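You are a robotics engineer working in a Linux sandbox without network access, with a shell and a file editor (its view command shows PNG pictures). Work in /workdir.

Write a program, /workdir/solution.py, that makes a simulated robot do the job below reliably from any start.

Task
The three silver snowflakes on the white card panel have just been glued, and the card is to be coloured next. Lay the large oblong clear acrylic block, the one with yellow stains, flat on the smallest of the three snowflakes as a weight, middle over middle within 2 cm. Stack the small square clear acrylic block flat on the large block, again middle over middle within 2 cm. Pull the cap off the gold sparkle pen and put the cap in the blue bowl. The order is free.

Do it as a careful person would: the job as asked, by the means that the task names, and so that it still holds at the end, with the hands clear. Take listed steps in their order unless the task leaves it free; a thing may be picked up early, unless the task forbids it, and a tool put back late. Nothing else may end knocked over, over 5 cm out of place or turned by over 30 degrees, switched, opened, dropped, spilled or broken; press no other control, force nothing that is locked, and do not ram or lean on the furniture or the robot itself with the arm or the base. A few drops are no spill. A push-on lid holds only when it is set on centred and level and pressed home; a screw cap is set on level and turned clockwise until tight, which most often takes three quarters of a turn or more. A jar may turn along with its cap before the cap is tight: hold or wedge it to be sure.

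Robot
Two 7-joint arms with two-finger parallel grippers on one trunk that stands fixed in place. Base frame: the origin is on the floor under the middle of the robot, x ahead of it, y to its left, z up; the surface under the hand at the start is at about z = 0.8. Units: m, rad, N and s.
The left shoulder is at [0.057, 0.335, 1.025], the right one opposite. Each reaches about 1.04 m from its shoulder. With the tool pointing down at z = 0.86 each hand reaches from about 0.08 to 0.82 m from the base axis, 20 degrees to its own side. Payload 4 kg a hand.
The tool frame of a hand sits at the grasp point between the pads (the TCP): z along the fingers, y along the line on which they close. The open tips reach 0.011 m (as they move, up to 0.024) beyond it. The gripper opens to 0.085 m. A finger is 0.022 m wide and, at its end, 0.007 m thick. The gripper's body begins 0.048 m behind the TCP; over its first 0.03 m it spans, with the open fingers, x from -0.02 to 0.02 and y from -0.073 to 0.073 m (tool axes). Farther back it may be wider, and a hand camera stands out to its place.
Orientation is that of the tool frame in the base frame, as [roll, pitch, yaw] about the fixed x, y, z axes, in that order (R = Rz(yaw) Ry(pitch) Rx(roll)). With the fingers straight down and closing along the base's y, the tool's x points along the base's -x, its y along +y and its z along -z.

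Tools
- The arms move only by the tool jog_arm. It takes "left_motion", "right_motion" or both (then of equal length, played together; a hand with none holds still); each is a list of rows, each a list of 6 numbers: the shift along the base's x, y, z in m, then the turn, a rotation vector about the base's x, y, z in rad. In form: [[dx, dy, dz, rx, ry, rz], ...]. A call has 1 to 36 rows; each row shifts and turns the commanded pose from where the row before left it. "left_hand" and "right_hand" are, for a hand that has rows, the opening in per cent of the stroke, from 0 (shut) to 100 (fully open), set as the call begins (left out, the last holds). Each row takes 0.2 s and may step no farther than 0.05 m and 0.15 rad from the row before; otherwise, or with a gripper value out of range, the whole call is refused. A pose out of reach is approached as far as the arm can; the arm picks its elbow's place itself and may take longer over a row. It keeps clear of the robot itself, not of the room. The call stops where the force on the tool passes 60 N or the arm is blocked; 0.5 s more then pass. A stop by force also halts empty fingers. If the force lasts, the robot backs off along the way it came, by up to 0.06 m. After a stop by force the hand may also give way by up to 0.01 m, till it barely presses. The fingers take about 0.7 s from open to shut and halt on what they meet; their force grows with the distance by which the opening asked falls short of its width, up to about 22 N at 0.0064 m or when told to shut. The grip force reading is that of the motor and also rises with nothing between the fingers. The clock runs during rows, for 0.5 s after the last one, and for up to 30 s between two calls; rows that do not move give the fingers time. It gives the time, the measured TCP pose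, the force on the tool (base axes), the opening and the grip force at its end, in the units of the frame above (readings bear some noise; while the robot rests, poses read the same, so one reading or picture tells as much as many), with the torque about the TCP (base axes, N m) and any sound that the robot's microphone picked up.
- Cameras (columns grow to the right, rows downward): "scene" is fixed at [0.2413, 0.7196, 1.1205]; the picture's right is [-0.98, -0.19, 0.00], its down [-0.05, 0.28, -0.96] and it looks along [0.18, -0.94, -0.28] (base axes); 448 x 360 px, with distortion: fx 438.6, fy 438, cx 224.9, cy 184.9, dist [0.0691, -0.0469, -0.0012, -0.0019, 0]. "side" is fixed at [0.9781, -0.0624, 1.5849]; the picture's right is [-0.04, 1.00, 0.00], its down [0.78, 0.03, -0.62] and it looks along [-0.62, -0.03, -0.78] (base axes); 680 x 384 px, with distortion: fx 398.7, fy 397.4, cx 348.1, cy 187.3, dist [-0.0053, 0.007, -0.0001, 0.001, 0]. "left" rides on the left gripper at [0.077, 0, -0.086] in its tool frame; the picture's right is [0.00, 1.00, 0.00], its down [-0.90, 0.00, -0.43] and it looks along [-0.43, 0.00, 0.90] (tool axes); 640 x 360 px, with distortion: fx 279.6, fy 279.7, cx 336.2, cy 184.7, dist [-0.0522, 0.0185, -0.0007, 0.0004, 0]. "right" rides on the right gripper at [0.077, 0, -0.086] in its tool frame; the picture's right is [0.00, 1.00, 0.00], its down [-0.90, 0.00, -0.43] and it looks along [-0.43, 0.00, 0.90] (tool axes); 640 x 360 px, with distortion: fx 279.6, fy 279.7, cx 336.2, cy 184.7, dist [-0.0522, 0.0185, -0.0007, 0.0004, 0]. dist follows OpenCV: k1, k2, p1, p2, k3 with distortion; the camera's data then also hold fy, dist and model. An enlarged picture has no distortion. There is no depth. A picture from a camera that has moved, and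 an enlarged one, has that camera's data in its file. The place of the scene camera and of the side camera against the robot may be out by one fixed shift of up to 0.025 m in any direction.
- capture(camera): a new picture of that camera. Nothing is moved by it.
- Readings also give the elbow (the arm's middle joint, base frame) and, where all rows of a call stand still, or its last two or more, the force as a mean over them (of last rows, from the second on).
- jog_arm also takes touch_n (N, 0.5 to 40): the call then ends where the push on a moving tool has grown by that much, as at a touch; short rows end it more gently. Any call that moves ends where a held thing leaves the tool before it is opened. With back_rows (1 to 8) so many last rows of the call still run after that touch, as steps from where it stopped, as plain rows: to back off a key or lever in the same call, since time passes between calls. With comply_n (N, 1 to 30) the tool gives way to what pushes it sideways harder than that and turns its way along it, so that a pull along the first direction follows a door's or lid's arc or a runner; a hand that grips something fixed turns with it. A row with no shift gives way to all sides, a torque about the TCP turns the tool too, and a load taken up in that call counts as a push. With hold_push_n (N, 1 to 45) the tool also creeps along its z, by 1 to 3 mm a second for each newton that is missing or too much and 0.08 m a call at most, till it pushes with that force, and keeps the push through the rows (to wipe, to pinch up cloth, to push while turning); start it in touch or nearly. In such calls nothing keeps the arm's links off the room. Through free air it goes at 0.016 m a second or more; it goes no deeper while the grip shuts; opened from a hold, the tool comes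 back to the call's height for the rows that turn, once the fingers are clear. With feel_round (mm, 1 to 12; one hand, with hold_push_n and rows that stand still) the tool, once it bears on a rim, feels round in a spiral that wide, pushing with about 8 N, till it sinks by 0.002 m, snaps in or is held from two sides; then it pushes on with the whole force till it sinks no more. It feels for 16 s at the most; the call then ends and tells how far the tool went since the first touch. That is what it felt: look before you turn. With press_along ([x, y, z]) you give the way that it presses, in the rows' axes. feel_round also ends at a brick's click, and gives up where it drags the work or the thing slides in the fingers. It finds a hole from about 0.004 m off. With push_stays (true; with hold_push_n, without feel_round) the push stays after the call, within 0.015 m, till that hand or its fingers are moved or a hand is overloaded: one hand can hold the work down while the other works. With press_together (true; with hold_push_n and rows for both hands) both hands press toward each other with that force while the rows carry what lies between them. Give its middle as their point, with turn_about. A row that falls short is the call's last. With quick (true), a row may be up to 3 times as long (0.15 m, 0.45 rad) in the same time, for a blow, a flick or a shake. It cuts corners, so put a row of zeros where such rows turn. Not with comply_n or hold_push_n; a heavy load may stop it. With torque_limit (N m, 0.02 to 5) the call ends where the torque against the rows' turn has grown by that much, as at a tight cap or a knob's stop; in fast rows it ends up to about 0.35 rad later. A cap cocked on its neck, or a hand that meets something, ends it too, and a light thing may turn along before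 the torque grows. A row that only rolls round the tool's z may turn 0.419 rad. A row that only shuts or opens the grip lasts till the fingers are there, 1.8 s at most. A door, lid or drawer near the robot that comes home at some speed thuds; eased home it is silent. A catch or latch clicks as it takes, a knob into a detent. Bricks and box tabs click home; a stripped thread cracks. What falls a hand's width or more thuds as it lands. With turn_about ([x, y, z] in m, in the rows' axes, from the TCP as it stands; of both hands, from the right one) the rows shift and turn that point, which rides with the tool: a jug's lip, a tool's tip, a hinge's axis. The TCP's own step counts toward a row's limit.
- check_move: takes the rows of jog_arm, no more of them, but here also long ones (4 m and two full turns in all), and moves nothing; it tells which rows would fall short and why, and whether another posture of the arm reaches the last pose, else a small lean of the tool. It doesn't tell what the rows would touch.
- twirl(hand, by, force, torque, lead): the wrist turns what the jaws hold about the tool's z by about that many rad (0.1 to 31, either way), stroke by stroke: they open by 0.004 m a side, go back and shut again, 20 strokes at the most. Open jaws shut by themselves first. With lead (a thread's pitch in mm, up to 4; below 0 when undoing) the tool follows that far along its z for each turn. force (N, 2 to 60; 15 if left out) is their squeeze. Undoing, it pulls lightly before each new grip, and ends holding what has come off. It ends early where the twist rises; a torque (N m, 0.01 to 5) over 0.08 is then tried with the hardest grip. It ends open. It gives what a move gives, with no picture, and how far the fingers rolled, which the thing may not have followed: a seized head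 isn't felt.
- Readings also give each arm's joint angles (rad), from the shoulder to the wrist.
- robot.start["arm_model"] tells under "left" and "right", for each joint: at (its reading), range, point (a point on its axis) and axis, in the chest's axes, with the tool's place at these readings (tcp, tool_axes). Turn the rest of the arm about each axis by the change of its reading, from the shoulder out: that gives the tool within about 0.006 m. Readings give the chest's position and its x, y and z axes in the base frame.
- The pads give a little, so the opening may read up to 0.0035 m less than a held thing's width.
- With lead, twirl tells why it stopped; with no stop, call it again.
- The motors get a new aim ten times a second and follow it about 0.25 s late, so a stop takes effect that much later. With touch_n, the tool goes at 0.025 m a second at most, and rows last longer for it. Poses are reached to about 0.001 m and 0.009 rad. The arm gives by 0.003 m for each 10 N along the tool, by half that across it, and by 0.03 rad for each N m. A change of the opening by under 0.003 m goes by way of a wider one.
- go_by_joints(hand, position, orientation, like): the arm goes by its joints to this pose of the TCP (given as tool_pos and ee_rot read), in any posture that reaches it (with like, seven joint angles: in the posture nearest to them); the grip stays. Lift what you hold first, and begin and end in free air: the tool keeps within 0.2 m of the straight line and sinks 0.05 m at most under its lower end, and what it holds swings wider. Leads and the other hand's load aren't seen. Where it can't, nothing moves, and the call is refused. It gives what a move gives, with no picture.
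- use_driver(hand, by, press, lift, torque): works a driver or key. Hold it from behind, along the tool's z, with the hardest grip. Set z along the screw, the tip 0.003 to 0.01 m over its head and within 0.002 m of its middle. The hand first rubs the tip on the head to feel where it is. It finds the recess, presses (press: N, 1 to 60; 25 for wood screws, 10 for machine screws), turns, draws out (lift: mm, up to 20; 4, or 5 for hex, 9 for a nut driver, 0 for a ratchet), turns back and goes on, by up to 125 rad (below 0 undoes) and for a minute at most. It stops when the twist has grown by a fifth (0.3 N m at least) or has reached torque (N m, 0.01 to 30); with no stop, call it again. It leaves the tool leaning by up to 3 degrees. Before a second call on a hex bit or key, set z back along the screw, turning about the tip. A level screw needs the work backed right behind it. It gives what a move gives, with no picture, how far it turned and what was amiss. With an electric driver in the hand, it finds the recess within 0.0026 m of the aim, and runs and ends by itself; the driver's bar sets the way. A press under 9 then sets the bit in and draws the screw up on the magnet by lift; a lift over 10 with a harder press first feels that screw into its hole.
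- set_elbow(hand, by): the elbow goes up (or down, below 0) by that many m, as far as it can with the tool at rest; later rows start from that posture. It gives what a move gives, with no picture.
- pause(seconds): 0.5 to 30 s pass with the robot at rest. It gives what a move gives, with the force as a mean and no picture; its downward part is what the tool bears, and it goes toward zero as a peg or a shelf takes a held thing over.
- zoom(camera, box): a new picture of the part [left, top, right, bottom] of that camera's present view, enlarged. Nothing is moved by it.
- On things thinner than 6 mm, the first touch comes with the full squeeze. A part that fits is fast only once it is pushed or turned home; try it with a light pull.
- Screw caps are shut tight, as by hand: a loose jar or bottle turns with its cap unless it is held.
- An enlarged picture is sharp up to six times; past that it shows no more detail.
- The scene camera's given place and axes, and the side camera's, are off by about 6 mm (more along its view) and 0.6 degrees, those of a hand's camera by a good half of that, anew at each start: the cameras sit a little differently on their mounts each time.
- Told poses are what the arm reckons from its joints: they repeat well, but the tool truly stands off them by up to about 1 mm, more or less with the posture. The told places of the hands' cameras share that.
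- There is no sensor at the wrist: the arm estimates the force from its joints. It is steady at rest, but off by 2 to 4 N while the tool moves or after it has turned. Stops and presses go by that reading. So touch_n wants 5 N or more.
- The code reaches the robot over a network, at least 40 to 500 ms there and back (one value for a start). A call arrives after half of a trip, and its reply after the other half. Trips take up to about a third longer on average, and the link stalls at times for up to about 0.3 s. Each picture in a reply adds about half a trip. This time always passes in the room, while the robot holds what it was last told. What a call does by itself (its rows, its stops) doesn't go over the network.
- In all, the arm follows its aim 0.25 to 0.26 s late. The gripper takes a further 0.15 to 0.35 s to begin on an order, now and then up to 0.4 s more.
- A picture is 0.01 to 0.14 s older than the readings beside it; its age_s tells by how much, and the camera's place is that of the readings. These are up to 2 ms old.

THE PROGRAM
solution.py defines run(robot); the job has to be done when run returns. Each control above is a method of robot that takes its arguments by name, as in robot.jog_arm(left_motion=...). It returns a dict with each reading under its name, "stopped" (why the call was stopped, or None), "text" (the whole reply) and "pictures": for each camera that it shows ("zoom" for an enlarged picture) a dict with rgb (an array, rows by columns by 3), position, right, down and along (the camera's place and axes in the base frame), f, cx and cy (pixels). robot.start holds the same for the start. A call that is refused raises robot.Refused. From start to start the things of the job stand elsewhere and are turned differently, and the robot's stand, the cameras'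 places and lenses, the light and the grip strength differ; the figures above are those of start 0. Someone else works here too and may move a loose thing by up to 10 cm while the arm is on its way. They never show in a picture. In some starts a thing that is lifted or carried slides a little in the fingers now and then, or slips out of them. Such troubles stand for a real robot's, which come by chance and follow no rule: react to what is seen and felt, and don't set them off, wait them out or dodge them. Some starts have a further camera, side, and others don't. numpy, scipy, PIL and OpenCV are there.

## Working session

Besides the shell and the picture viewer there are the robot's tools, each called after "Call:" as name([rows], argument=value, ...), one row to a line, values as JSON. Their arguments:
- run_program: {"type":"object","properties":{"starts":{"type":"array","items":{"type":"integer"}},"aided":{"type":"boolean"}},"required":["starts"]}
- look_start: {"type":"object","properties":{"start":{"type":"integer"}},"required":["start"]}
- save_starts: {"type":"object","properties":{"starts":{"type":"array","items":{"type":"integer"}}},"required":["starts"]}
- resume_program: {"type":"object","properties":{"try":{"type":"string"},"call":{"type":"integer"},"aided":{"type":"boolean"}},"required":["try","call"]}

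Start 0 reads:
time_s: 0.0
left_tool_pos: [0.417, 0.1947, 1.0941]
left_ee_rot: [3.141, 0.002, -3.141]
left_contact_force: [0.0, 0.0, 0.0]
left_moment: [0.0, 0.0, 0.0]
left_opening: 0.0852
left_gripper_force: 0.1
left_joint angles: [-0.543, 0.468, -1.403, 1.496, 0.463, 1.56, 2.295]
left_elbow: [0.2117, 0.434, 1.4028]
right_tool_pos: [0.4973, -0.22, 1.0489]
right_ee_rot: [3.14, 0.002, -3.142]
right_contact_force: [0.0, 0.0, 0.0]
right_moment: [0.0, 0.0, 0.0]
right_opening: 0.0852
right_gripper_force: 0.0
right_joint angles: [-0.398, 0.559, -1.103, 1.4, 0.496, 1.477, 2.457]
right_elbow: [0.2581, -0.4231, 1.3851]
chest position: [-0.0, -0.0001, 1.0247]
chest axes: [[1.0, -0.0002, 0.0], [0.0002, 1.0, 0.0], [0.0, 0.0, 1.0]]
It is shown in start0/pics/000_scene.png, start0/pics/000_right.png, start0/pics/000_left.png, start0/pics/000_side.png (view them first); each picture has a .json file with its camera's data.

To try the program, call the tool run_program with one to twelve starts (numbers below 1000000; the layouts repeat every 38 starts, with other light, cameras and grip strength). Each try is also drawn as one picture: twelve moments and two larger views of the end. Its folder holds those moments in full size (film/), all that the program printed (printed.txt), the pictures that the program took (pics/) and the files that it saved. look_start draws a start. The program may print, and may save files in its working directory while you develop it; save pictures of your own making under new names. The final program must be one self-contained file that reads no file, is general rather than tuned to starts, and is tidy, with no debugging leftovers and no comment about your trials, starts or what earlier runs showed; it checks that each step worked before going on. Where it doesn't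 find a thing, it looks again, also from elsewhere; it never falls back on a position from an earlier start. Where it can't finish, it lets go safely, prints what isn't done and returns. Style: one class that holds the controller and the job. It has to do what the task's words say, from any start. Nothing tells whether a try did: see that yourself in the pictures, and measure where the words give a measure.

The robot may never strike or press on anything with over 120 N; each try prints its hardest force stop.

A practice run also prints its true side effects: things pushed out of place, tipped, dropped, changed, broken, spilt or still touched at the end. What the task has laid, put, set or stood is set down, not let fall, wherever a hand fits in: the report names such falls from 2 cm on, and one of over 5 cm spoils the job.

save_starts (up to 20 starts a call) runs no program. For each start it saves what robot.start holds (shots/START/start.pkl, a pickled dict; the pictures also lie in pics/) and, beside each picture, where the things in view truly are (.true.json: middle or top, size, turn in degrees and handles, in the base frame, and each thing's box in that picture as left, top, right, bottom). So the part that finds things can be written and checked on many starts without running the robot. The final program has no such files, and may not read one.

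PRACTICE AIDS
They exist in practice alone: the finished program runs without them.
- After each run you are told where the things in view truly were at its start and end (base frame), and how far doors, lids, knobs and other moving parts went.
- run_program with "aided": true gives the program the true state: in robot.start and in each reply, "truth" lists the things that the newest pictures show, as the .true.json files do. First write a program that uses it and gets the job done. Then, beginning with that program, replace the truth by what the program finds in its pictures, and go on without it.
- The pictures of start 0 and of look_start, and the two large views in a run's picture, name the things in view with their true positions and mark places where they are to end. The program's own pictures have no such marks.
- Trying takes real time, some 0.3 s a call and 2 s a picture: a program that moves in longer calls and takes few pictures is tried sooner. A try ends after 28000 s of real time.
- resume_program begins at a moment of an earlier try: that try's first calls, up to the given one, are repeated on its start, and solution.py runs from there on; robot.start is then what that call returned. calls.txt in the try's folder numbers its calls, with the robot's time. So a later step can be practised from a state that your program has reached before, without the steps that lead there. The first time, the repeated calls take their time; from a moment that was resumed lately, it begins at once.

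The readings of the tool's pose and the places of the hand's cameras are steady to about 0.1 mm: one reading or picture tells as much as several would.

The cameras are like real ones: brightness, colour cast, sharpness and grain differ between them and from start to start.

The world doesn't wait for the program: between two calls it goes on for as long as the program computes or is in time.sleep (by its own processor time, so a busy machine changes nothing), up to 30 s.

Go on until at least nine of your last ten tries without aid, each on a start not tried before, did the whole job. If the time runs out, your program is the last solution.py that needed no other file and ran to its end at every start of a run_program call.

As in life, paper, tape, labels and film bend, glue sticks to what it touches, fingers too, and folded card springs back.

```bash
cd /workdir; ls -laR . | head -50; cat start0/pics/*.json; nproc; python3 -c "import cv2, scipy, numpy; print(cv2.__version__, scipy.__version__, numpy.__version__)"
```

```text
.:
total 16
drwxr-xr-x  4 agent agent 4096 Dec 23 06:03 .
drwxr-xr-x 22 root  root  4096 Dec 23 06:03 ..
drwxr-xr-x  2 agent agent 4096 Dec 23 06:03 pics
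drwxr-xr-x  3 agent agent 4096 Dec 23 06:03 start0

./pics:
total 8
drwxr-xr-x 2 agent agent 4096 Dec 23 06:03 .
drwxr-xr-x 4 agent agent 4096 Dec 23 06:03 ..

./start0:
total 12
drwxr-xr-x 3 agent agent 4096 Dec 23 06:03 .
drwxr-xr-x 4 agent agent 4096 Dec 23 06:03 ..
drwxr-xr-x 2 agent agent 4096 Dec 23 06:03 pics

./start0/pics:
total 1196
drwxr-xr-x 2 agent agent   4096 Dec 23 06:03 .
drwxr-xr-x 3 agent agent   4096 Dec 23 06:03 ..
-rw-r--r-- 1 agent agent    274 Jan  1  1970 000_left.json
-rw-r--r-- 1 agent agent 297585 Jan  1  1970 000_left.png
-rw-r--r-- 1 agent agent    273 Jan  1  1970 000_right.json
-rw-r--r-- 1 agent agent 315834 Jan  1  1970 000_right.png
-rw-r--r-- 1 agent agent    278 Jan  1  1970 000_scene.json
-rw-r--r-- 1 agent agent 226689 Jan  1  1970 000_scene.png
-rw-r--r-- 1 agent agent    276 Jan  1  1970 000_side.json
-rw-r--r-- 1 agent agent 349207 Jan  1  1970 000_side.png
{"position": [0.3405, 0.1946, 1.1806], "right": [0.0015, 1.0, 0.0014], "down": [0.9016, -0.0019, 0.4327], "along": [0.4327, 0.0007, -0.9016], "f": 279.6, "cx": 336.2, "cy": 184.7, "fy": 279.7, "dist": [-0.0522, 0.0185, -0.0007, 0.0004, 0], "model": "radial", "age_s": 0.047}{"position": [0.4191, -0.2194, 1.1355], "right": [0.0014, 1.0, 0.0026], "down": [0.9019, -0.0024, 0.432], "along": [0.432, 0.0016, -0.9019], "f": 279.6, "cx": 336.2, "cy": 184.7, "fy": 279.7, "dist": [-0.0522, 0.0185, -0.0007, 0.0004, 0], "model": "radial", "age_s": 0.048}{"position": [0.2413, 0.7196, 1.1205], "right": [-0.9817, -0.1906, 0.0], "down": [-0.0539, 0.2775, -0.9592], "along": [0.1829, -0.9416, -0.2827], "f": 438.6, "cx": 224.9, "cy": 184.9, "fy": 438.0, "dist": [0.0691, -0.0469, -0.0012, -0.0019, 0], "model": "radial", "age_s": 0.04}{"position": [0.9781, -0.0624, 1.5849], "right": [-0.0432, 0.9991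, 0.0], "down": [0.7829, 0.0338, -0.6212], "along": [-0.6206, -0.0268, -0.7836], "f": 398.7, "cx": 348.1, "cy": 187.3, "fy": 397.4, "dist": [-0.0053, 0.007, -0.0001, 0.001, 0], "model": "radial", "age_s": 0.023}2
4.12.0 1.16.1 2.3.5
```

View /workdir/start0/pics/000_scene.png

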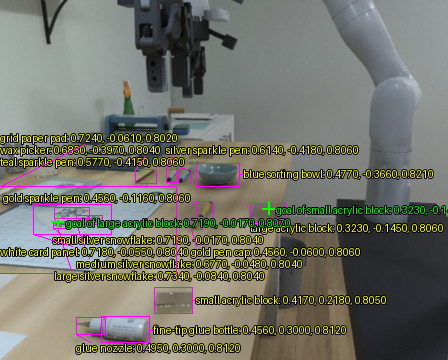

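View /workdir/start0/pics/000_right.png

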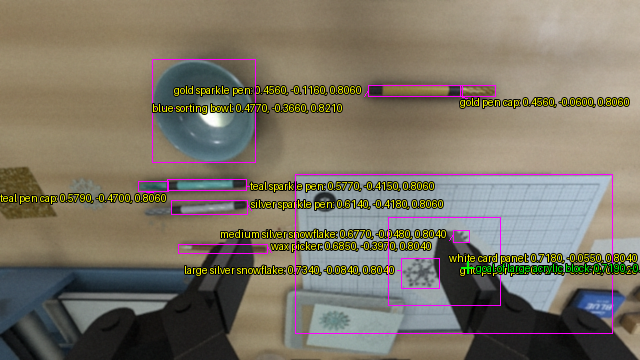

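View /workdir/start0/pics/000_left.png

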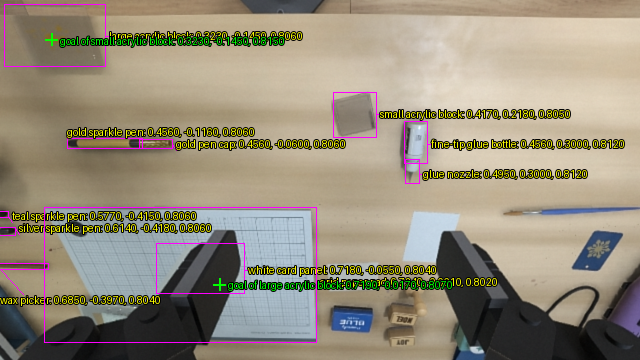

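View /workdir/start0/pics/000_side.png

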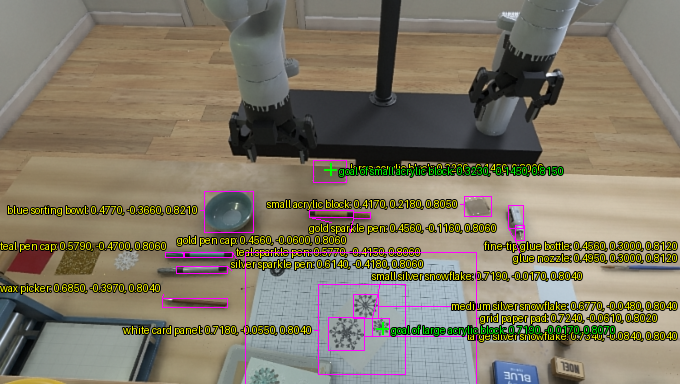

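Call:
save_starts(starts=[0,1,2,3,4,5,6,7,8,9,10,11,12,13,14,15,16,17,18,19])

```text
shots/0: start.pkl, pics/000_scene.true.json, pics/000_right.true.json, pics/000_left.true.json, pics/000_side.true.json
shots/1: start.pkl, pics/000_scene.true.json, pics/000_right.true.json, pics/000_left.true.json, pics/000_side.true.json
shots/2: start.pkl, pics/000_scene.true.json, pics/000_right.true.json, pics/000_left.true.json, pics/000_side.true.json
shots/3: start.pkl, pics/000_scene.true.json, pics/000_right.true.json, pics/000_left.true.json, pics/000_side.true.json
shots/4: start.pkl, pics/000_scene.true.json, pics/000_right.true.json, pics/000_left.true.json, pics/000_side.true.json
shots/5: start.pkl, pics/000_scene.true.json, pics/000_right.true.json, pics/000_left.true.json, pics/000_side.true.json
shots/6: start.pkl, pics/000_scene.true.json, pics/000_right.true.json, pics/000_left.true.json, pics/000_side.true.json
shots/7: start.pkl, pics/000_scene.true.json, pics/000_right.true.json, pics/000_left.true.json, pics/000_side.true.json
shots/8: start.pkl, pics/000_scene.true.json, pics/000_right.true.json, pics/000_left.true.json, pics/000_side.true.json
shots/9: start.pkl, pics/000_scene.true.json, pics/000_right.true.json, pics/000_left.true.json, pics/000_side.true.json
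shots/10: start.pkl, pics/000_scene.true.json, pics/000_right.true.json, pics/000_left.true.json, pics/000_side.true.json
shots/11: start.pkl, pics/000_scene.true.json, pics/000_right.true.json, pics/000_left.true.json, pics/000_side.true.json
shots/12: start.pkl, pics/000_scene.true.json, pics/000_right.true.json, pics/000_left.true.json, pics/000_side.true.json
shots/13: start.pkl, pics/000_scene.true.json, pics/000_right.true.json, pics/000_left.true.json, pics/000_side.true.json
shots/14: start.pkl, pics/000_scene.true.json, pics/000_right.true.json, pics/000_left.true.json, pics/000_side.true.json
shots/15: start.pkl, pics/000_scene.true.json, pics/000_right.true.json, pics/000_left.true.json, pics/000_side.true.json
shots/16: start.pkl, pics/000_scene.true.json, pics/000_right.true.json, pics/000_left.true.json, pics/000_side.true.json
shots/17: start.pkl, pics/000_scene.true.json, pics/000_right.true.json, pics/000_left.true.json, pics/000_side.true.json
shots/18: start.pkl, pics/000_scene.true.json, pics/000_right.true.json, pics/000_left.true.json, pics/000_side.true.json
shots/19: start.pkl, pics/000_scene.true.json, pics/000_right.true.json, pics/000_left.true.json, pics/000_side.true.json
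```

```bash
cd /workdir; ls -R shots/0; cat shots/0/pics/000_side.true.json; echo; python3 -c "
import pickle
s=pickle.load(open('shots/0/start.pkl','rb'))
for k,v in s.items():
    if k=='pictures':
        for c,p in v.items(): print(c,{a:(b if a!='rgb' else b.shape) for a,b in p.items()})
    else: print(k,repr(v))
"
```

```text
shots/0:
pics
start.pkl

shots/0/pics:
000_left.json
000_left.png
000_left.true.json
000_right.json
000_right.png
000_right.true.json
000_scene.json
000_scene.png
000_scene.true.json
000_side.json
000_side.png
000_side.true.json
{"time_s": 0.0, "things": [{"name": "large acrylic block", "centre": [0.323, -0.145, 0.806], "size": [0.084, 0.064, 0.012], "yaw": -90.0, "tilt": 0, "foot_top_z": [0.8, 0.812], "box": [313, 160, 346, 182]}, {"name": "small silver snowflake", "centre": [0.719, -0.017, 0.804], "size": [0.035, 0.031, 0.0], "yaw": -67.0, "tilt": 0, "foot_top_z": [0.804, 0.804], "box": [372, 318, 389, 336]}, {"name": "small acrylic block", "centre": [0.417, 0.218, 0.805], "size": [0.048, 0.048, 0.01], "yaw": -76.0, "tilt": 0, "foot_top_z": [0.8, 0.81], "box": [464, 196, 491, 216]}, {"name": "gold sparkle pen", "centre": [0.456, -0.116, 0.806], "size": [0.011, 0.011, 0.139], "yaw": -90.0, "tilt": 90, "foot_top_z": [0.8, 0.811], "box": [309, 210, 353, 217]}, {"name": "blue sorting bowl", "centre": [0.477, -0.366, 0.821], "size": [0.11, 0.107, 0.041], "yaw": -38.0, "tilt": 0, "foot_top_z": [0.8, 0.841], "box": [204, 191, 253, 232]}, {"name": "gold pen cap", "centre": [0.456, -0.06, 0.806], "size": [0.011, 0.011, 0.04], "yaw": -90.0, "tilt": 90, "foot_top_z": [0.8, 0.811], "box": [353, 212, 370, 218]}, {"name": "fine-tip glue bottle", "centre": [0.456, 0.3, 0.812], "size": [0.024, 0.024, 0.061], "yaw": -90.0, "tilt": 90, "foot_top_z": [0.8, 0.824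], "box": [508, 205, 523, 228]}, {"name": "glue nozzle", "centre": [0.495, 0.3, 0.812], "size": [0.018, 0.018, 0.033], "yaw": -90.0, "tilt": 90, "foot_top_z": [0.803, 0.821], "box": [515, 225, 524, 240]}, {"name": "teal sparkle pen", "centre": [0.577, -0.415, 0.806], "size": [0.011, 0.011, 0.139], "yaw": 92.0, "tilt": 90, "foot_top_z": [0.8, 0.811], "box": [183, 252, 232, 257]}, {"name": "silver sparkle pen", "centre": [0.614, -0.418, 0.806], "size": [0.011, 0.011, 0.139], "yaw": 95.0, "tilt": 90, "foot_top_z": [0.8, 0.811], "box": [176, 266, 227, 273]}, {"name": "medium silver snowflake", "centre": [0.677, -0.048, 0.804], "size": [0.05, 0.05, 0.0], "yaw": -88.0, "tilt": 0, "foot_top_z": [0.804, 0.804], "box": [353, 294, 378, 318]}, {"name": "wax picker", "centre": [0.685, -0.397, 0.804], "size": [0.008, 0.008, 0.134], "yaw": -3.0, "tilt": 90, "foot_top_z": [0.799, 0.809], "box": [162, 298, 227, 307]}, {"name": "teal pen cap", "centre": [0.579, -0.47, 0.806], "size": [0.011, 0.011, 0.04], "yaw": 92.0, "tilt": 90, "foot_top_z": [0.8, 0.811], "box": [165, 252, 184, 257]}, {"name": "large silver snowflake", "centre": [0.734, -0.084, 0.804], "size": [0.07, 0.061, 0.0], "yaw": -33.0, "tilt": 0, "foot_top_z": [0.804, 0.804], "box": [328, 317, 364, 350]}, {"name": "white card panel", "centre": [0.718, -0.055, 0.804], "size": [0.108, 0.14, 0.001], "yaw": -129.0, "tilt": 0, "foot_top_z": [0.803, 0.804], "box": [318, 284, 405, 374]}, {"name": "grid paper pad", "centre": [0.724, -0.061, 0.802], "size": [0.432, 0.318, 0.004], "yaw": -90.0, "tilt": 0, "foot_top_z": [0.8, 0.803], "box": [245, 252, 476, 385]}]}
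stopped None
text 'time_s: 0.0\nleft_tool_pos: [0.417, 0.1947, 1.0941]\nleft_ee_rot: [3.141, 0.002, -3.141]\nleft_contact_force: [0.0, 0.0, 0.0]\nleft_moment: [0.0, 0.0, 0.0]\nleft_opening: 0.0852\nleft_gripper_force: 0.1\nleft_joint angles: [-0.543, 0.468, -1.403, 1.496, 0.463, 1.56, 2.295]\nleft_elbow: [0.2117, 0.434, 1.4028]\nright_tool_pos: [0.4973, -0.22, 1.0489]\nright_ee_rot: [3.14, 0.002, -3.142]\nright_contact_force: [0.0, 0.0, 0.0]\nright_moment: [0.0, 0.0, 0.0]\nright_opening: 0.0852\nright_gripper_force: 0.0\nright_joint angles: [-0.398, 0.559, -1.103, 1.4, 0.496, 1.477, 2.457]\nright_elbow: [0.2581, -0.4231, 1.3851]\nchest position: [-0.0, -0.0001, 1.0247]\nchest axes: [[1.0, -0.0002, 0.0], [0.0002, 1.0, 0.0], [0.0, 0.0, 1.0]]'
time_s 0.0
left_tool_pos [0.417, 0.1947, 1.0941]
left_ee_rot [3.141, 0.002, -3.141]
left_contact_force [0.0, 0.0, 0.0]
left_moment [0.0, 0.0, 0.0]
left_opening 0.0852
left_gripper_force 0.1
left_joint angles [-0.543, 0.468, -1.403, 1.496, 0.463, 1.56, 2.295]
left_elbow [0.2117, 0.434, 1.4028]
right_tool_pos [0.4973, -0.22, 1.0489]
right_ee_rot [3.14, 0.002, -3.142]
right_contact_force [0.0, 0.0, 0.0]
right_moment [0.0, 0.0, 0.0]
right_opening 0.0852
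right_gripper_force 0.0
right_joint angles [-0.398, 0.559, -1.103, 1.4, 0.496, 1.477, 2.457]
right_elbow [0.2581, -0.4231, 1.3851]
chest position [-0.0, -0.0001, 1.0247]
chest axes [[1.0, -0.0002, 0.0], [0.0002, 1.0, 0.0], [0.0, 0.0, 1.0]]
scene {'position': array([0.2413, 0.7196, 1.1205]), 'right': array([-0.9817, -0.1906,  0.    ]), 'down': array([-0.0539,  0.2775, -0.9592]), 'along': array([ 0.1829, -0.9416, -0.2827]), 'f': 438.6, 'cx': 224.9, 'cy': 184.9, 'fy': 438.0, 'dist': array([ 0.0691, -0.0469, -0.0012, -0.0019,  0.    ]), 'model': 'radial', 'age_s': 0.04, 'rgb': (360, 448, 3)}
right {'position': array([ 0.4191, -0.2194,  1.1355]), 'right': array([0.0014, 1.    , 0.0026]), 'down': array([ 0.9019, -0.0024,  0.432 ]), 'along': array([ 0.432 ,  0.0016, -0.9019]), 'f': 279.6, 'cx': 336.2, 'cy': 184.7, 'fy': 279.7, 'dist': array([-0.0522,  0.0185, -0.0007,  0.0004,  0.    ]), 'model': 'radial', 'age_s': 0.048, 'rgb': (360, 640, 3)}
left {'position': array([0.3405, 0.1946, 1.1806]), 'right': array([0.0015, 1.    , 0.0014]), 'down': array([ 0.9016, -0.0019,  0.4327]), 'along': array([ 4.327e-01,  7.000e-04, -9.016e-01]), 'f': 279.6, 'cx': 336.2, 'cy': 184.7, 'fy': 279.7, 'dist': array([-0.0522,  0.0185, -0.0007,  0.0004,  0.    ]), 'model': 'radial', 'age_s': 0.047, 'rgb': (360, 640, 3)}
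side {'position': array([ 0.9781, -0.0624,  1.5849]), 'right': array([-0.0432,  0.9991,  0.    ]), 'down': array([ 0.7829,  0.0338, -0.6212]), 'along': array([-0.6206, -0.0268, -0.7836]), 'f': 398.7, 'cx': 348.1, 'cy': 187.3, 'fy': 397.4, 'dist': array([-0.0053,  0.007 , -0.0001,  0.001 ,  0.    ]), 'model': 'radial', 'age_s': 0.023, 'rgb': (384, 680, 3)}
arm_model {'left': {'at': [-0.5421, 0.46845, -1.40394, 1.49627, 0.46321, 1.5612, 2.29598], 'range': [[-3.05433, 3.05433], [-2.19911, 2.19911], [-3.05433, 3.05433], [0.03491, 2.53073], [-3.05433, 3.05433], [-2.04204, 2.04204], [-3.05433, 3.05433]], 'point': [[0.06, 0.33, -0.1284], [0.0572, 0.3346, 0.0], [0.1353, 0.3891, 0.1877], [0.2124, 0.4343, 0.3783], [0.3463, 0.2744, 0.3794], [0.4163, 0.1949, 0.3785], [0.4166, 0.1948, 0.2111]], 'axis': [[0.0, 0.0, -1.0], [-0.5159, 0.8567, 0.0], [0.3867, 0.2329, 0.8923], [0.6681, 0.5962, -0.4452], [0.6627, -0.7488, -0.0083], [0.7489, 0.6627, 0.0018], [0.0023, 0.0001, -1.0]], 'slides': [False, False, False, False, False, False, False], 'tcp': [0.4169, 0.1949, 0.069], 'tool_axes': [[-1.0, 0.0007, -0.0023], [0.0007, 1.0, 0.0001], [0.0023, 0.0001, -1.0]]}, 'right': {'at': [-0.39811, 0.55903, -1.10218, 1.40028, 0.49532, 1.47655, 2.45673], 'range': [[-3.05433, 3.05433], [-2.19911, 2.19911], [-3.05433, 3.05433], [0.03491, 2.53073], [-3.05433, 3.05433], [-2.04204, 2.04204], [-3.05433, 3.05433]], 'point': [[0.06, -0.33, -0.1284], [0.0579, -0.335, 0.0], [0.1583, -0.3841, 0.1784], [0.2578, -0.4228, 0.3597], [0.4153, -0.2871, 0.3435], [0.497, -0.2203, 0.3337], [0.4971, -0.22, 0.1663]], 'axis': [[0.0, 0.0, 1.0], [0.3876, 0.9218, 0.0], [-0.4889, 0.2056, -0.8478], [-0.5222, 0.7095, 0.4732], [-0.7716, -0.6294, 0.0922], [-0.6321, 0.7749, -0.0001], [-0.0015, -0.0011, 1.0]], 'slides': [False, False, False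, False, False, False, False], 'tcp': [0.4973, -0.2198, 0.0242], 'tool_axes': [[-1.0, 0.0006, -0.0015], [0.0006, 1.0, 0.0011], [0.0015, 0.0011, -1.0]]}}
```

Call:
save_starts(starts=[20,21,22,23,24,25,26,27,28,29,30,31,32,33,34,35,36,37])

```text
shots/20: start.pkl, pics/000_scene.true.json, pics/000_right.true.json, pics/000_left.true.json, pics/000_side.true.json
shots/21: start.pkl, pics/000_scene.true.json, pics/000_right.true.json, pics/000_left.true.json, pics/000_side.true.json
shots/22: start.pkl, pics/000_scene.true.json, pics/000_right.true.json, pics/000_left.true.json, pics/000_side.true.json
shots/23: start.pkl, pics/000_scene.true.json, pics/000_right.true.json, pics/000_left.true.json, pics/000_side.true.json
shots/24: start.pkl, pics/000_scene.true.json, pics/000_right.true.json, pics/000_left.true.json, pics/000_side.true.json
shots/25: start.pkl, pics/000_scene.true.json, pics/000_right.true.json, pics/000_left.true.json, pics/000_side.true.json
shots/26: start.pkl, pics/000_scene.true.json, pics/000_right.true.json, pics/000_left.true.json, pics/000_side.true.json
shots/27: start.pkl, pics/000_scene.true.json, pics/000_right.true.json, pics/000_left.true.json, pics/000_side.true.json
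shots/28: start.pkl, pics/000_scene.true.json, pics/000_right.true.json, pics/000_left.true.json, pics/000_side.true.json
shots/29: start.pkl, pics/000_scene.true.json, pics/000_right.true.json, pics/000_left.true.json, pics/000_side.true.json
shots/30: start.pkl, pics/000_scene.true.json, pics/000_right.true.json, pics/000_left.true.json, pics/000_side.true.json
shots/31: start.pkl, pics/000_scene.true.json, pics/000_right.true.json, pics/000_left.true.json, pics/000_side.true.json
shots/32: start.pkl, pics/000_scene.true.json, pics/000_right.true.json, pics/000_left.true.json, pics/000_side.true.json
shots/33: start.pkl, pics/000_scene.true.json, pics/000_right.true.json, pics/000_left.true.json, pics/000_side.true.json
shots/34: start.pkl, pics/000_scene.true.json, pics/000_right.true.json, pics/000_left.true.json, pics/000_side.true.json
shots/35: start.pkl, pics/000_scene.true.json, pics/000_right.true.json, pics/000_left.true.json, pics/000_side.true.json
shots/36: start.pkl, pics/000_scene.true.json, pics/000_right.true.json, pics/000_left.true.json, pics/000_side.true.json
shots/37: start.pkl, pics/000_scene.true.json, pics/000_right.true.json, pics/000_left.true.json, pics/000_side.true.json
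```

```bash
cd /workdir; cat > tab.py <<'E'
import json,glob,pickle,os,sys
for i in range(38):
    if not os.path.exists(f'shots/{i}'): continue
    T={}
    for f in glob.glob(f'shots/{i}/pics/*.true.json'):
        for t in json.load(open(f))['things']: T[t['name']]=t
    s=pickle.load(open(f'shots/{i}/start.pkl','rb'))
    print(i, list(s['pictures']), s['left_tool_pos'], s['right_tool_pos'], s['chest position'])
    for n in ['large acrylic block','small acrylic block','small silver snowflake','medium silver snowflake','large silver snowflake','white card panel','gold sparkle pen','gold pen cap','blue sorting bowl','fine-tip glue bottle']:
        t=T.get(n)
        print('    ',n.ljust(26), t and (t['centre'],t['size'],t['yaw']))
    print('    others', [n for n in T if n not in ['large acrylic block','small acrylic block','small silver snowflake','medium silver snowflake','large silver snowflake','white card panel','gold sparkle pen','gold pen cap','blue sorting bowl','fine-tip glue bottle']])
E
python3 tab.py | head -170
```

```text
0 ['scene', 'right', 'left', 'side'] [0.417, 0.1947, 1.0941] [0.4973, -0.22, 1.0489] [-0.0, -0.0001, 1.0247]
     large acrylic block        ([0.323, -0.145, 0.806], [0.084, 0.064, 0.012], -90.0)
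     small acrylic block        ([0.417, 0.218, 0.805], [0.048, 0.048, 0.01], -76.0)
     small silver snowflake     ([0.719, -0.017, 0.804], [0.035, 0.031, 0.0], -67.0)
     medium silver snowflake    ([0.677, -0.048, 0.804], [0.05, 0.05, 0.0], -88.0)
     large silver snowflake     ([0.734, -0.084, 0.804], [0.07, 0.061, 0.0], -33.0)
     white card panel           ([0.718, -0.055, 0.804], [0.108, 0.14, 0.001], -129.0)
     gold sparkle pen           ([0.456, -0.116, 0.806], [0.011, 0.011, 0.139], -90.0)
     gold pen cap               ([0.456, -0.06, 0.806], [0.011, 0.011, 0.04], -90.0)
     blue sorting bowl          ([0.477, -0.366, 0.821], [0.11, 0.107, 0.041], -38.0)
     fine-tip glue bottle       ([0.456, 0.3, 0.812], [0.024, 0.024, 0.061], -90.0)
    others ['glue nozzle', 'teal sparkle pen', 'silver sparkle pen', 'wax picker', 'teal pen cap', 'grid paper pad']
1 ['scene', 'right', 'left', 'side'] [0.4873, 0.2406, 1.0164] [0.4467, -0.1091, 1.0525] [0.0001, 0.0001, 1.0248]
     large acrylic block        ([0.397, 0.134, 0.806], [0.084, 0.064, 0.012], -90.0)
     small acrylic block        ([0.284, 0.199, 0.805], [0.048, 0.048, 0.01], 66.0)
     small silver snowflake     ([0.669, -0.017, 0.804], [0.035, 0.031, 0.0], -67.0)
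     medium silver snowflake    ([0.627, -0.047, 0.804], [0.05, 0.05, 0.0], -88.0)
     large silver snowflake     None
     white card panel           ([0.668, -0.055, 0.804], [0.108, 0.14, 0.001], -129.0)
     gold sparkle pen           ([0.406, -0.116, 0.806], [0.011, 0.011, 0.139], -90.0)
     gold pen cap               ([0.406, -0.06, 0.806], [0.011, 0.011, 0.04], -90.0)
     blue sorting bowl          ([0.312, -0.191, 0.821], [0.11, 0.107, 0.041], -59.0)
     fine-tip glue bottle       ([0.405, 0.3, 0.812], [0.024, 0.024, 0.061], -90.0)
    others ['glue nozzle', 'white background card', 'cream note card', 'ink blending tool', 'noel stamp', 'blue ink pad lid', 'blue ink pad']
2 ['scene', 'right', 'left', 'side'] [0.4913, 0.2316, 1.0516] [0.4094, -0.2099, 1.0875] [0.0, -0.0001, 1.0247]
     large acrylic block        ([0.426, 0.096, 0.806], [0.084, 0.064, 0.012], -90.0)
     small acrylic block        ([0.514, 0.085, 0.805], [0.048, 0.048, 0.01], 138.0)
     small silver snowflake     ([0.769, -0.017, 0.804], [0.035, 0.031, 0.0], -67.0)
     medium silver snowflake    None
     large silver snowflake     None
     white card panel           None
     gold sparkle pen           ([0.506, -0.116, 0.806], [0.011, 0.011, 0.139], -90.0)
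     gold pen cap               ([0.506, -0.06, 0.806], [0.011, 0.011, 0.04], -90.0)
     blue sorting bowl          ([0.408, -0.479, 0.821], [0.11, 0.107, 0.041], 79.0)
     fine-tip glue bottle       ([0.506, 0.3, 0.812], [0.024, 0.024, 0.061], -90.0)
    others ['glue nozzle', 'white background card', 'cream note card', 'ink blending tool', 'teal sparkle pen', 'silver sparkle pen', 'art brush', 'noel stamp', 'blue ink pad lid']
3 ['scene', 'right', 'left', 'side'] [0.4484, 0.1041, 1.0971] [0.4843, -0.2462, 1.0106] [0.0001, -0.0003, 1.0247]
     large acrylic block        ([0.359, -0.077, 0.806], [0.084, 0.064, 0.012], -90.0)
     small acrylic block        ([0.451, 0.032, 0.805], [0.048, 0.048, 0.01], 97.0)
     small silver snowflake     ([0.719, -0.017, 0.804], [0.035, 0.031, 0.0], -67.0)
     medium silver snowflake    ([0.677, -0.048, 0.804], [0.05, 0.05, 0.0], -88.0)
     large silver snowflake     ([0.734, -0.084, 0.804], [0.07, 0.061, 0.0], -33.0)
     white card panel           ([0.718, -0.055, 0.804], [0.108, 0.14, 0.001], -129.0)
     gold sparkle pen           ([0.456, -0.116, 0.806], [0.011, 0.011, 0.139], -90.0)
     gold pen cap               ([0.456, -0.06, 0.806], [0.011, 0.011, 0.04], -90.0)
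     blue sorting bowl          ([0.421, -0.306, 0.821], [0.11, 0.107, 0.041], -32.0)
     fine-tip glue bottle       ([0.456, 0.3, 0.812], [0.024, 0.024, 0.061], -90.0)
    others ['teal sparkle pen', 'silver sparkle pen', 'teal pen cap', 'wax picker', 'silver pen cap', 'glue nozzle']
4 ['scene', 'right', 'left', 'side'] [0.4345, 0.1508, 1.0571] [0.4596, -0.2905, 1.0643] [0.0001, 0.0, 1.0249]
     large acrylic block        ([0.377, -0.19, 0.806], [0.084, 0.064, 0.012], -90.0)
     small acrylic block        ([0.402, 0.179, 0.805], [0.048, 0.048, 0.01], 142.0)
     small silver snowflake     ([0.769, -0.067, 0.804], [0.035, 0.031, 0.0], -67.0)
     medium silver snowflake    ([0.727, -0.098, 0.804], [0.05, 0.05, 0.0], -88.0)
     large silver snowflake     None
     white card panel           None
     gold sparkle pen           ([0.506, -0.166, 0.806], [0.011, 0.011, 0.139], -90.0)
     gold pen cap               ([0.506, -0.11, 0.806], [0.011, 0.011, 0.04], -90.0)
     blue sorting bowl          ([0.48, -0.46, 0.821], [0.11, 0.107, 0.041], 49.0)
     fine-tip glue bottle       ([0.506, 0.25, 0.812], [0.024, 0.024, 0.061], -90.0)
    others ['glue nozzle', 'teal sparkle pen', 'silver sparkle pen', 'white background card', 'teal pen cap', 'silver pen cap', 'wax picker', 'cream note card']
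5 ['scene', 'right', 'left', 'side'] [0.4363, 0.1455, 1.0844] [0.4948, -0.2259, 1.0296] [0.0001, -0.0001, 1.0248]
     large acrylic block        ([0.404, -0.145, 0.806], [0.084, 0.064, 0.012], -90.0)
     small acrylic block        ([0.416, 0.127, 0.805], [0.048, 0.048, 0.01], 111.0)
     small silver snowflake     ([0.769, -0.067, 0.804], [0.035, 0.031, 0.0], -67.0)
     medium silver snowflake    ([0.727, -0.098, 0.804], [0.05, 0.05, 0.0], -88.0)
     large silver snowflake     ([0.784, -0.134, 0.804], [0.07, 0.061, 0.0], -33.0)
     white card panel           ([0.768, -0.105, 0.804], [0.108, 0.14, 0.001], -129.0)
     gold sparkle pen           ([0.506, -0.166, 0.806], [0.011, 0.011, 0.139], -90.0)
     gold pen cap               ([0.506, -0.11, 0.806], [0.011, 0.011, 0.04], -90.0)
     blue sorting bowl          ([0.54, -0.471, 0.821], [0.11, 0.107, 0.041], 106.0)
     fine-tip glue bottle       ([0.506, 0.25, 0.812], [0.024, 0.024, 0.061], -90.0)
    others ['glue nozzle', 'teal sparkle pen', 'silver sparkle pen', 'grid paper pad', 'wax picker', 'teal pen cap']
6 ['scene', 'right', 'left', 'side'] [0.5225, 0.4396, 1.031] [0.3754, -0.0259, 1.0782] [0.0002, 0.0, 1.0249]
     large acrylic block        ([0.581, 0.24, 0.806], [0.084, 0.064, 0.012], -90.0)
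     small acrylic block        ([0.426, 0.36, 0.805], [0.048, 0.048, 0.01], 36.0)
     small silver snowflake     ([0.769, 0.033, 0.804], [0.035, 0.031, 0.0], -67.0)
     medium silver snowflake    None
     large silver snowflake     None
     white card panel           None
     gold sparkle pen           ([0.506, -0.066, 0.806], [0.011, 0.011, 0.139], -90.0)
     gold pen cap               ([0.506, -0.01, 0.806], [0.011, 0.011, 0.04], -90.0)
     blue sorting bowl          ([0.42, -0.475, 0.821], [0.11, 0.107, 0.041], -100.0)
     fine-tip glue bottle       ([0.506, 0.35, 0.812], [0.024, 0.024, 0.061], -90.0)
    others ['glue nozzle', 'white background card', 'art brush', 'ink blending tool', 'cream note card', 'noel stamp', 'powdered gift tag', 'star punch button', 'blue ink pad lid']
7 ['scene', 'right', 'left', 'side'] [0.4383, 0.1381, 1.0612] [0.4992, -0.2141, 1.0103] [-0.0, -0.0, 1.0249]
     large acrylic block        ([0.478, -0.031, 0.806], [0.084, 0.064, 0.012], -90.0)
     small acrylic block        ([0.386, 0.097, 0.805], [0.048, 0.048, 0.01], -109.0)
     small silver snowflake     ([0.669, -0.017, 0.804], [0.035, 0.031, 0.0], -67.0)
     medium silver snowflake    ([0.627, -0.048, 0.804], [0.05, 0.05, 0.0], -88.0)
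     large silver snowflake     ([0.684, -0.084, 0.804], [0.07, 0.061, 0.0], -33.0)
     white card panel           ([0.668, -0.055, 0.804], [0.108, 0.14, 0.001], -129.0)
     gold sparkle pen           ([0.406, -0.116, 0.806], [0.011, 0.011, 0.139], -90.0)
     gold pen cap               ([0.406, -0.06, 0.806], [0.011, 0.011, 0.04], -90.0)
     blue sorting bowl          ([0.397, -0.582, 0.821], [0.11, 0.107, 0.041], -158.0)
     fine-tip glue bottle       ([0.406, 0.3, 0.812], [0.024, 0.024, 0.061], -90.0)
    others ['teal sparkle pen', 'silver sparkle pen', 'glue nozzle', 'wax picker', 'grid paper pad', 'teal pen cap']
8 ['scene', 'right', 'left', 'side'] [0.462, 0.2867, 1.0454] [0.5231, -0.147, 1.0078] [0.0002, 0.0002, 1.0248]
     large acrylic block        ([0.335, 0.113, 0.806], [0.084, 0.064, 0.012], -90.0)
     small acrylic block        ([0.468, 0.193, 0.805], [0.048, 0.048, 0.01], -114.0)
     small silver snowflake     ([0.669, -0.017, 0.804], [0.035, 0.031, 0.0], -67.0)
     medium silver snowflake    ([0.627, -0.048, 0.804], [0.05, 0.05, 0.0], -88.0)
     large silver snowflake     ([0.684, -0.084, 0.804], [0.07, 0.061, 0.0], -33.0)
     white card panel           ([0.668, -0.055, 0.804], [0.108, 0.14, 0.001], -129.0)
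     gold sparkle pen           ([0.406, -0.116, 0.806], [0.011, 0.011, 0.139], -90.0)
     gold pen cap               ([0.406, -0.06, 0.806], [0.011, 0.011, 0.04], -90.0)
     blue sorting bowl          ([0.412, -0.33, 0.821], [0.11, 0.107, 0.041], 66.0)
     fine-tip glue bottle       ([0.406, 0.3, 0.812], [0.024, 0.024, 0.061], -90.0)
    others ['glue nozzle', 'grid paper pad', 'white background card', 'ink blending tool', 'cream note card', 'teal sparkle pen']
9 ['scene', 'right', 'left', 'side'] [0.4775, 0.2596, 1.0712] [0.443, -0.1202, 1.0657] [-0.0002, 0.0001, 1.025]
     large acrylic block        ([0.408, 0.165, 0.806], [0.084, 0.064, 0.012], -90.0)
     small acrylic block        ([0.308, 0.177, 0.805], [0.048, 0.048, 0.01], -157.0)
     small silver snowflake     ([0.669, -0.017, 0.804], [0.035, 0.031, 0.0], -67.0)
     medium silver snowflake    ([0.627, -0.048, 0.804], [0.05, 0.05, 0.0], -88.0)
     large silver snowflake     ([0.684, -0.084, 0.804], [0.07, 0.061, 0.0], -33.0)
     white card panel           ([0.668, -0.055, 0.804], [0.108, 0.14, 0.001], -129.0)
     gold sparkle pen           ([0.406, -0.116, 0.806], [0.011, 0.011, 0.139], -90.0)
     gold pen cap               ([0.406, -0.06, 0.806], [0.011, 0.011, 0.04], -90.0)
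     blue sorting bowl          ([0.339, -0.588, 0.821], [0.11, 0.107, 0.041], -107.0)
     fine-tip glue bottle       ([0.406, 0.3, 0.812], [0.024, 0.024, 0.061], -90.0)
    others ['glue nozzle', 'white background card', 'ink blending tool', 'cream note card', 'grid paper pad', 'noel stamp']
10 ['scene', 'right', 'left', 'side'] [0.4335, 0.1539, 1.0905] [0.4234, -0.1796, 1.0881] [0.0, -0.0001, 1.0249]
     large acrylic block        ([0.361, -0.143, 0.806], [0.084, 0.064, 0.012], -90.0)
     small acrylic block        ([0.366, 0.218, 0.805], [0.048, 0.048, 0.01], -5.0)
     small silver snowflake     ([0.719, -0.017, 0.804], [0.035, 0.031, 0.0], -67.0)
     medium silver snowflake    ([0.677, -0.047, 0.804], [0.05, 0.05, 0.0], -88.0)
     large silver snowflake     ([0.734, -0.084, 0.804], [0.07, 0.061, 0.0], -33.0)
     white card panel           ([0.718, -0.055, 0.804], [0.108, 0.14, 0.001], -129.0)
     gold sparkle pen           ([0.456, -0.116, 0.806], [0.011, 0.011, 0.139], -90.0)
     gold pen cap               ([0.456, -0.06, 0.806], [0.011, 0.011, 0.04], -90.0)
     blue sorting bowl          ([0.42, -0.559, 0.821], [0.11, 0.107, 0.041], -139.0)
     fine-tip glue bottle       ([0.455, 0.3, 0.812], [0.024, 0.024, 0.061], -90.0)
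    others ['glue nozzle', 'teal sparkle pen', 'white background card', 'cream note card', 'silver sparkle pen', 'grid paper pad']
11 ['scene', 'right', 'left', 'side'] [0.4956, 0.2238, 1.0386] [0.4366, -0.1439, 1.0764] [-0.0001, -0.0, 1.0248]
     large acrylic block        ([0.422, 0.188, 0.806], [0.084, 0.064, 0.012], -90.0)
     small acrylic block        ([0.377, 0.089, 0.805], [0.048, 0.048, 0.01], 6.0)
     small silver snowflake     ([0.669, -0.017, 0.804], [0.035, 0.031, 0.0], -67.0)
     medium silver snowflake    ([0.627, -0.048, 0.804], [0.05, 0.05, 0.0], -88.0)
     large silver snowflake     None
     white card panel           ([0.668, -0.055, 0.804], [0.108, 0.14, 0.001], -129.0)
     gold sparkle pen           ([0.406, -0.116, 0.806], [0.011, 0.011, 0.139], -90.0)
     gold pen cap               ([0.406, -0.06, 0.806], [0.011, 0.011, 0.04], -90.0)
     blue sorting bowl          ([0.429, -0.508, 0.821], [0.11, 0.107, 0.041], 155.0)
     fine-tip glue bottle       ([0.406, 0.3, 0.812], [0.024, 0.024, 0.061], -90.0)
    others ['glue nozzle', 'white background card', 'cream note card', 'ink blending tool', 'noel stamp', 'blue ink pad lid', 'blue ink pad']
12 ['scene', 'right', 'left', 'side'] [0.4507, 0.0909, 1.0609] [0.4439, -0.3131, 1.0939] [0.0, -0.0001, 1.0248]
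     large acrylic block        ([0.337, -0.003, 0.806], [0.084, 0.064, 0.012], -90.0)
     small acrylic block        ([0.459, -0.134, 0.805], [0.048, 0.048, 0.01], -97.0)
     small silver snowflake     ([0.669, -0.017, 0.804], [0.035, 0.031, 0.0], -67.0)
     medium silver snowflake    ([0.627, -0.048, 0.804], [0.05, 0.05, 0.0], -88.0)
     large silver snowflake     None
     white card panel           ([0.668, -0.055, 0.804], [0.108, 0.14, 0.001], -129.0)
     gold sparkle pen           ([0.406, -0.116, 0.806], [0.011, 0.011, 0.139], -90.0)
     gold pen cap               ([0.406, -0.06, 0.806], [0.011, 0.011, 0.04], -90.0)
     blue sorting bowl          ([0.379, -0.445, 0.821], [0.11, 0.107, 0.041], 37.0)
     fine-tip glue bottle       ([0.406, 0.3, 0.812], [0.024, 0.024, 0.061], -90.0)
    others ['teal sparkle pen', 'silver sparkle pen', 'glue nozzle', 'teal pen cap', 'silver pen cap', 'wax picker', 'cream note card']
13 ['scene', 'right', 'left', 'side'] [0.4409, 0.3183, 1.053] [0.4485, -0.1011, 1.0503] [-0.0002, -0.0001, 1.0248]
     large acrylic block        ([0.408, 0.116, 0.806], [0.084, 0.064, 0.012], -90.0)
     small acrylic block        ([0.378, 0.301, 0.805], [0.048, 0.048, 0.01], 98.0)
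     small silver snowflake     ([0.719, 0.033, 0.804], [0.035, 0.031, 0.0], -67.0)
     medium silver snowflake    ([0.677, 0.003, 0.804], [0.05, 0.05, 0.0], -88.0)
     large silver snowflake     ([0.734, -0.034, 0.804], [0.07, 0.061, 0.0], -33.0)
     white card panel           ([0.718, -0.005, 0.804], [0.108, 0.14, 0.001], -129.0)
     gold sparkle pen           ([0.456, -0.066, 0.806], [0.011, 0.011, 0.139], -90.0)
     gold pen cap               ([0.456, -0.01, 0.806], [0.011, 0.011, 0.04], -90.0)
     blue sorting bowl          ([0.462, -0.223, 0.821], [0.11, 0.107, 0.041], -6.0)
     fine-tip glue bottle       ([0.455, 0.35, 0.812], [0.024, 0.024, 0.061], -90.0)
    others ['glue nozzle', 'white background card', 'cream note card', 'ink blending tool', 'teal sparkle pen', 'grid paper pad']
14 ['scene', 'right', 'left', 'side'] [0.4442, 0.1184, 1.0366] [0.496, -0.223, 1.0159] [-0.0001, 0.0001, 1.0247]
     large acrylic block        ([0.341, -0.144, 0.806], [0.084, 0.064, 0.012], -90.0)Traceback (most recent call last):
  File "/workdir/tab.py", line 11, in <module>
    print('    ',n.ljust(26), t and (t['centre'],t['size'],t['yaw']))
    ~~~~~^^^^^^^^^^^^^^^^^^^^^^^^^^^^^^^^^^^^^^^^^^^^^^^^^^^^^^^^^^^^
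BrokenPipeError: [Errno 32] Broken pipe
```

```bash
cd /workdir; cat > tab.py <<'E'
import json,glob,pickle,os,sys
for i in range(38):
    if not os.path.exists(f'shots/{i}'): continue
    T={}
    for f in glob.glob(f'shots/{i}/pics/*.true.json'):
        for t in json.load(open(f))['things']: T[t['name']]=t
    s=pickle.load(open(f'shots/{i}/start.pkl','rb'))
    o=f"{i:2d} {'S' if 'side' in s['pictures'] else '-'} "
    for n,k in [('large acrylic block','L'),('small acrylic block','S'),('small silver snowflake','f'),('gold sparkle pen','pen'),('gold pen cap','cap'),('blue sorting bowl','bowl')]:
        t=T.get(n)
        o+= f"{k}({t['centre'][0]:.3f},{t['centre'][1]:+.3f},{t['yaw']:+4.0f}) " if t else f'{k} None '
    print(o, t and t['foot_top_z'][0])
E
python3 tab.py
python3 - <<'E'
from PIL import Image
import numpy as np
W=Image.new('RGB',(1920,1080))
k=0
for i in [0,1,2]:
    for c in ['left','right','side']:
        W.paste(Image.open(f'/workdir/shots/{i}/pics/000_{c}.png').resize((640,360)),((k%3)*640,(k//3)*360));k+=1
W.save('/workdir/pics/m.png')
E
```

```text
 0 S L(0.323,-0.145, -90) S(0.417,+0.218, -76) f(0.719,-0.017, -67) pen(0.456,-0.116, -90) cap(0.456,-0.060, -90) bowl(0.477,-0.366, -38)  0.8
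 1 S L(0.397,+0.134, -90) S(0.284,+0.199, +66) f(0.669,-0.017, -67) pen(0.406,-0.116, -90) cap(0.406,-0.060, -90) bowl(0.312,-0.191, -59)  0.8
 2 S L(0.426,+0.096, -90) S(0.514,+0.085,+138) f(0.769,-0.017, -67) pen(0.506,-0.116, -90) cap(0.506,-0.060, -90) bowl(0.408,-0.479, +79)  0.8
 3 S L(0.359,-0.077, -90) S(0.451,+0.032, +97) f(0.719,-0.017, -67) pen(0.456,-0.116, -90) cap(0.456,-0.060, -90) bowl(0.421,-0.306, -32)  0.8
 4 S L(0.377,-0.190, -90) S(0.402,+0.179,+142) f(0.769,-0.067, -67) pen(0.506,-0.166, -90) cap(0.506,-0.110, -90) bowl(0.480,-0.460, +49)  0.8
 5 S L(0.404,-0.145, -90) S(0.416,+0.127,+111) f(0.769,-0.067, -67) pen(0.506,-0.166, -90) cap(0.506,-0.110, -90) bowl(0.540,-0.471,+106)  0.8
 6 S L(0.581,+0.240, -90) S(0.426,+0.360, +36) f(0.769,+0.033, -67) pen(0.506,-0.066, -90) cap(0.506,-0.010, -90) bowl(0.420,-0.475,-100)  0.8
 7 S L(0.478,-0.031, -90) S(0.386,+0.097,-109) f(0.669,-0.017, -67) pen(0.406,-0.116, -90) cap(0.406,-0.060, -90) bowl(0.397,-0.582,-158)  0.8
 8 S L(0.335,+0.113, -90) S(0.468,+0.193,-114) f(0.669,-0.017, -67) pen(0.406,-0.116, -90) cap(0.406,-0.060, -90) bowl(0.412,-0.330, +66)  0.8
 9 S L(0.408,+0.165, -90) S(0.308,+0.177,-157) f(0.669,-0.017, -67) pen(0.406,-0.116, -90) cap(0.406,-0.060, -90) bowl(0.339,-0.588,-107)  0.8
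10 S L(0.361,-0.143, -90) S(0.366,+0.218,  -5) f(0.719,-0.017, -67) pen(0.456,-0.116, -90) cap(0.456,-0.060, -90) bowl(0.420,-0.559,-139)  0.8
11 S L(0.422,+0.188, -90) S(0.377,+0.089,  +6) f(0.669,-0.017, -67) pen(0.406,-0.116, -90) cap(0.406,-0.060, -90) bowl(0.429,-0.508,+155)  0.8
12 S L(0.337,-0.003, -90) S(0.459,-0.134, -97) f(0.669,-0.017, -67) pen(0.406,-0.116, -90) cap(0.406,-0.060, -90) bowl(0.379,-0.445, +37)  0.8
13 S L(0.408,+0.116, -90) S(0.378,+0.301, +98) f(0.719,+0.033, -67) pen(0.456,-0.066, -90) cap(0.456,-0.010, -90) bowl(0.462,-0.223,  -6)  0.8
14 S L(0.341,-0.144, -90) S(0.373,+0.085, -61) f(0.669,+0.033, -67) pen(0.406,-0.066, -90) cap(0.406,-0.010, -90) bowl(0.388,-0.508,+120)  0.8
15 S L(0.366,+0.132, -90) S(0.447,+0.126,-169) f(0.669,+0.033, -67) pen(0.406,-0.066, -90) cap(0.406,-0.010, -90) bowl(0.308,-0.263, -41)  0.8
16 S L(0.355,-0.192, -90) S(0.359,+0.237,-162) f(0.719,-0.017, -67) pen(0.456,-0.116, -90) cap(0.456,-0.060, -90) bowl(0.402,-0.532, -96)  0.8
17 S L(0.486,-0.031, -90) S(0.411,+0.023, -82) f(0.769,-0.067, -67) pen(0.506,-0.166, -90) cap(0.506,-0.110, -90) bowl(0.484,-0.597,-121)  0.8
18 S L(0.418,-0.180, -90) S(0.386,+0.028, -68) f(0.769,-0.017, -67) pen(0.506,-0.116, -90) cap(0.506,-0.060, -90) bowl(0.432,-0.426,-163)  0.8
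19 S L(0.480,-0.037, -90) S(0.277,+0.147, +38) f(0.669,-0.067, -67) pen(0.406,-0.166, -90) cap(0.406,-0.110, -90) bowl(0.407,-0.470,+110)  0.8
20 S L(0.402,-0.152, -90) S(0.414,-0.042, +85) f(0.769,-0.017, -67) pen(0.506,-0.116, -90) cap(0.506,-0.060, -90) bowl(0.404,-0.565, -40)  0.8
21 S L(0.308,+0.215, -90) S(0.393,+0.148, +18) f(0.669,+0.033, -67) pen(0.406,-0.066, -90) cap(0.406,-0.010, -90) bowl(0.309,-0.393, -26)  0.8
22 S L(0.350,+0.167, -90) S(0.519,+0.275,  +2) f(0.719,+0.033, -67) pen(0.456,-0.066, -90) cap(0.456,-0.010, -90) bowl(0.487,-0.269,  -6)  0.8
23 S L(0.388,+0.194, -90) S(0.301,-0.023,-139) f(0.669,-0.017, -67) pen(0.406,-0.116, -90) cap(0.406,-0.060, -90) bowl(0.302,-0.476,+106)  0.8
24 S L(0.426,+0.023, -90) S(0.573,-0.105,+133) f(0.769,-0.017, -67) pen(0.506,-0.116, -90) cap(0.506,-0.060, -90) bowl(0.441,-0.461,-172)  0.8
25 S L(0.469,-0.147, -90) S(0.380,+0.152, +59) f(0.669,-0.017, -67) pen(0.406,-0.116, -90) cap(0.406,-0.060, -90) bowl(0.363,-0.514,+178)  0.8
26 S L(0.442,-0.026, -90) S(0.472,+0.147, -50) f(0.769,-0.017, -67) pen(0.506,-0.116, -90) cap(0.506,-0.060, -90) bowl(0.437,-0.279,-102)  0.8
27 S L(0.308,-0.089, -90) S(0.422,+0.099, +13) f(0.669,+0.033, -67) pen(0.406,-0.066, -90) cap(0.406,-0.010, -90) bowl(0.414,-0.408, +80)  0.8
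28 S L(0.408,+0.206, -90) S(0.284,+0.115, +35) f(0.669,-0.017, -67) pen(0.406,-0.116, -90) cap(0.406,-0.060, -90) bowl(0.312,-0.479,+122)  0.8
29 S L(0.359,+0.046, -90) S(0.276,+0.166,-129) f(0.669,-0.017, -67) pen(0.406,-0.116, -90) cap(0.406,-0.060, -90) bowl(0.308,-0.316, +43)  0.8
30 S L(0.328,-0.163, -90) S(0.436,+0.060,  -7) f(0.719,-0.017, -67) pen(0.456,-0.116, -90) cap(0.456,-0.060, -90) bowl(0.370,-0.590,-168)  0.8
31 S L(0.428,+0.058, -90) S(0.421,-0.074,-104) f(0.769,-0.017, -67) pen(0.506,-0.116, -90) cap(0.506,-0.060, -90) bowl(0.432,-0.319, +79)  0.8
32 S L(0.344,+0.040, -90) S(0.352,+0.186,  -9) f(0.719,-0.017, -67) pen(0.456,-0.116, -90) cap(0.456,-0.060, -90) bowl(0.453,-0.583,+127)  0.8
33 S L(0.381,-0.179, -90) S(0.596,+0.189,-116) f(0.769,-0.017, -67) pen(0.506,-0.116, -90) cap(0.506,-0.060, -90) bowl(0.430,-0.350, -86)  0.8
34 S L(0.465,+0.102, -90) S(0.517,+0.238,-112) f(0.719,-0.017, -67) pen(0.456,-0.116, -90) cap(0.456,-0.060, -90) bowl(0.455,-0.282, -97)  0.8
35 S L(0.385,-0.114, -90) S(0.482,+0.014,+147) f(0.719,-0.017, -67) pen(0.456,-0.116, -90) cap(0.456,-0.060, -90) bowl(0.391,-0.364, -19)  0.8
36 S L(0.398,+0.238, -90) S(0.495,+0.235, -96) f(0.669,+0.033, -67) pen(0.406,-0.066, -90) cap(0.406,-0.010, -90) bowl(0.318,-0.329, -81)  0.8
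37 S L(0.324,-0.161, -90) S(0.454,+0.218,+136) f(0.719,-0.017, -67) pen(0.456,-0.116, -90) cap(0.456,-0.060, -90) bowl(0.432,-0.349, +91)  0.8
```

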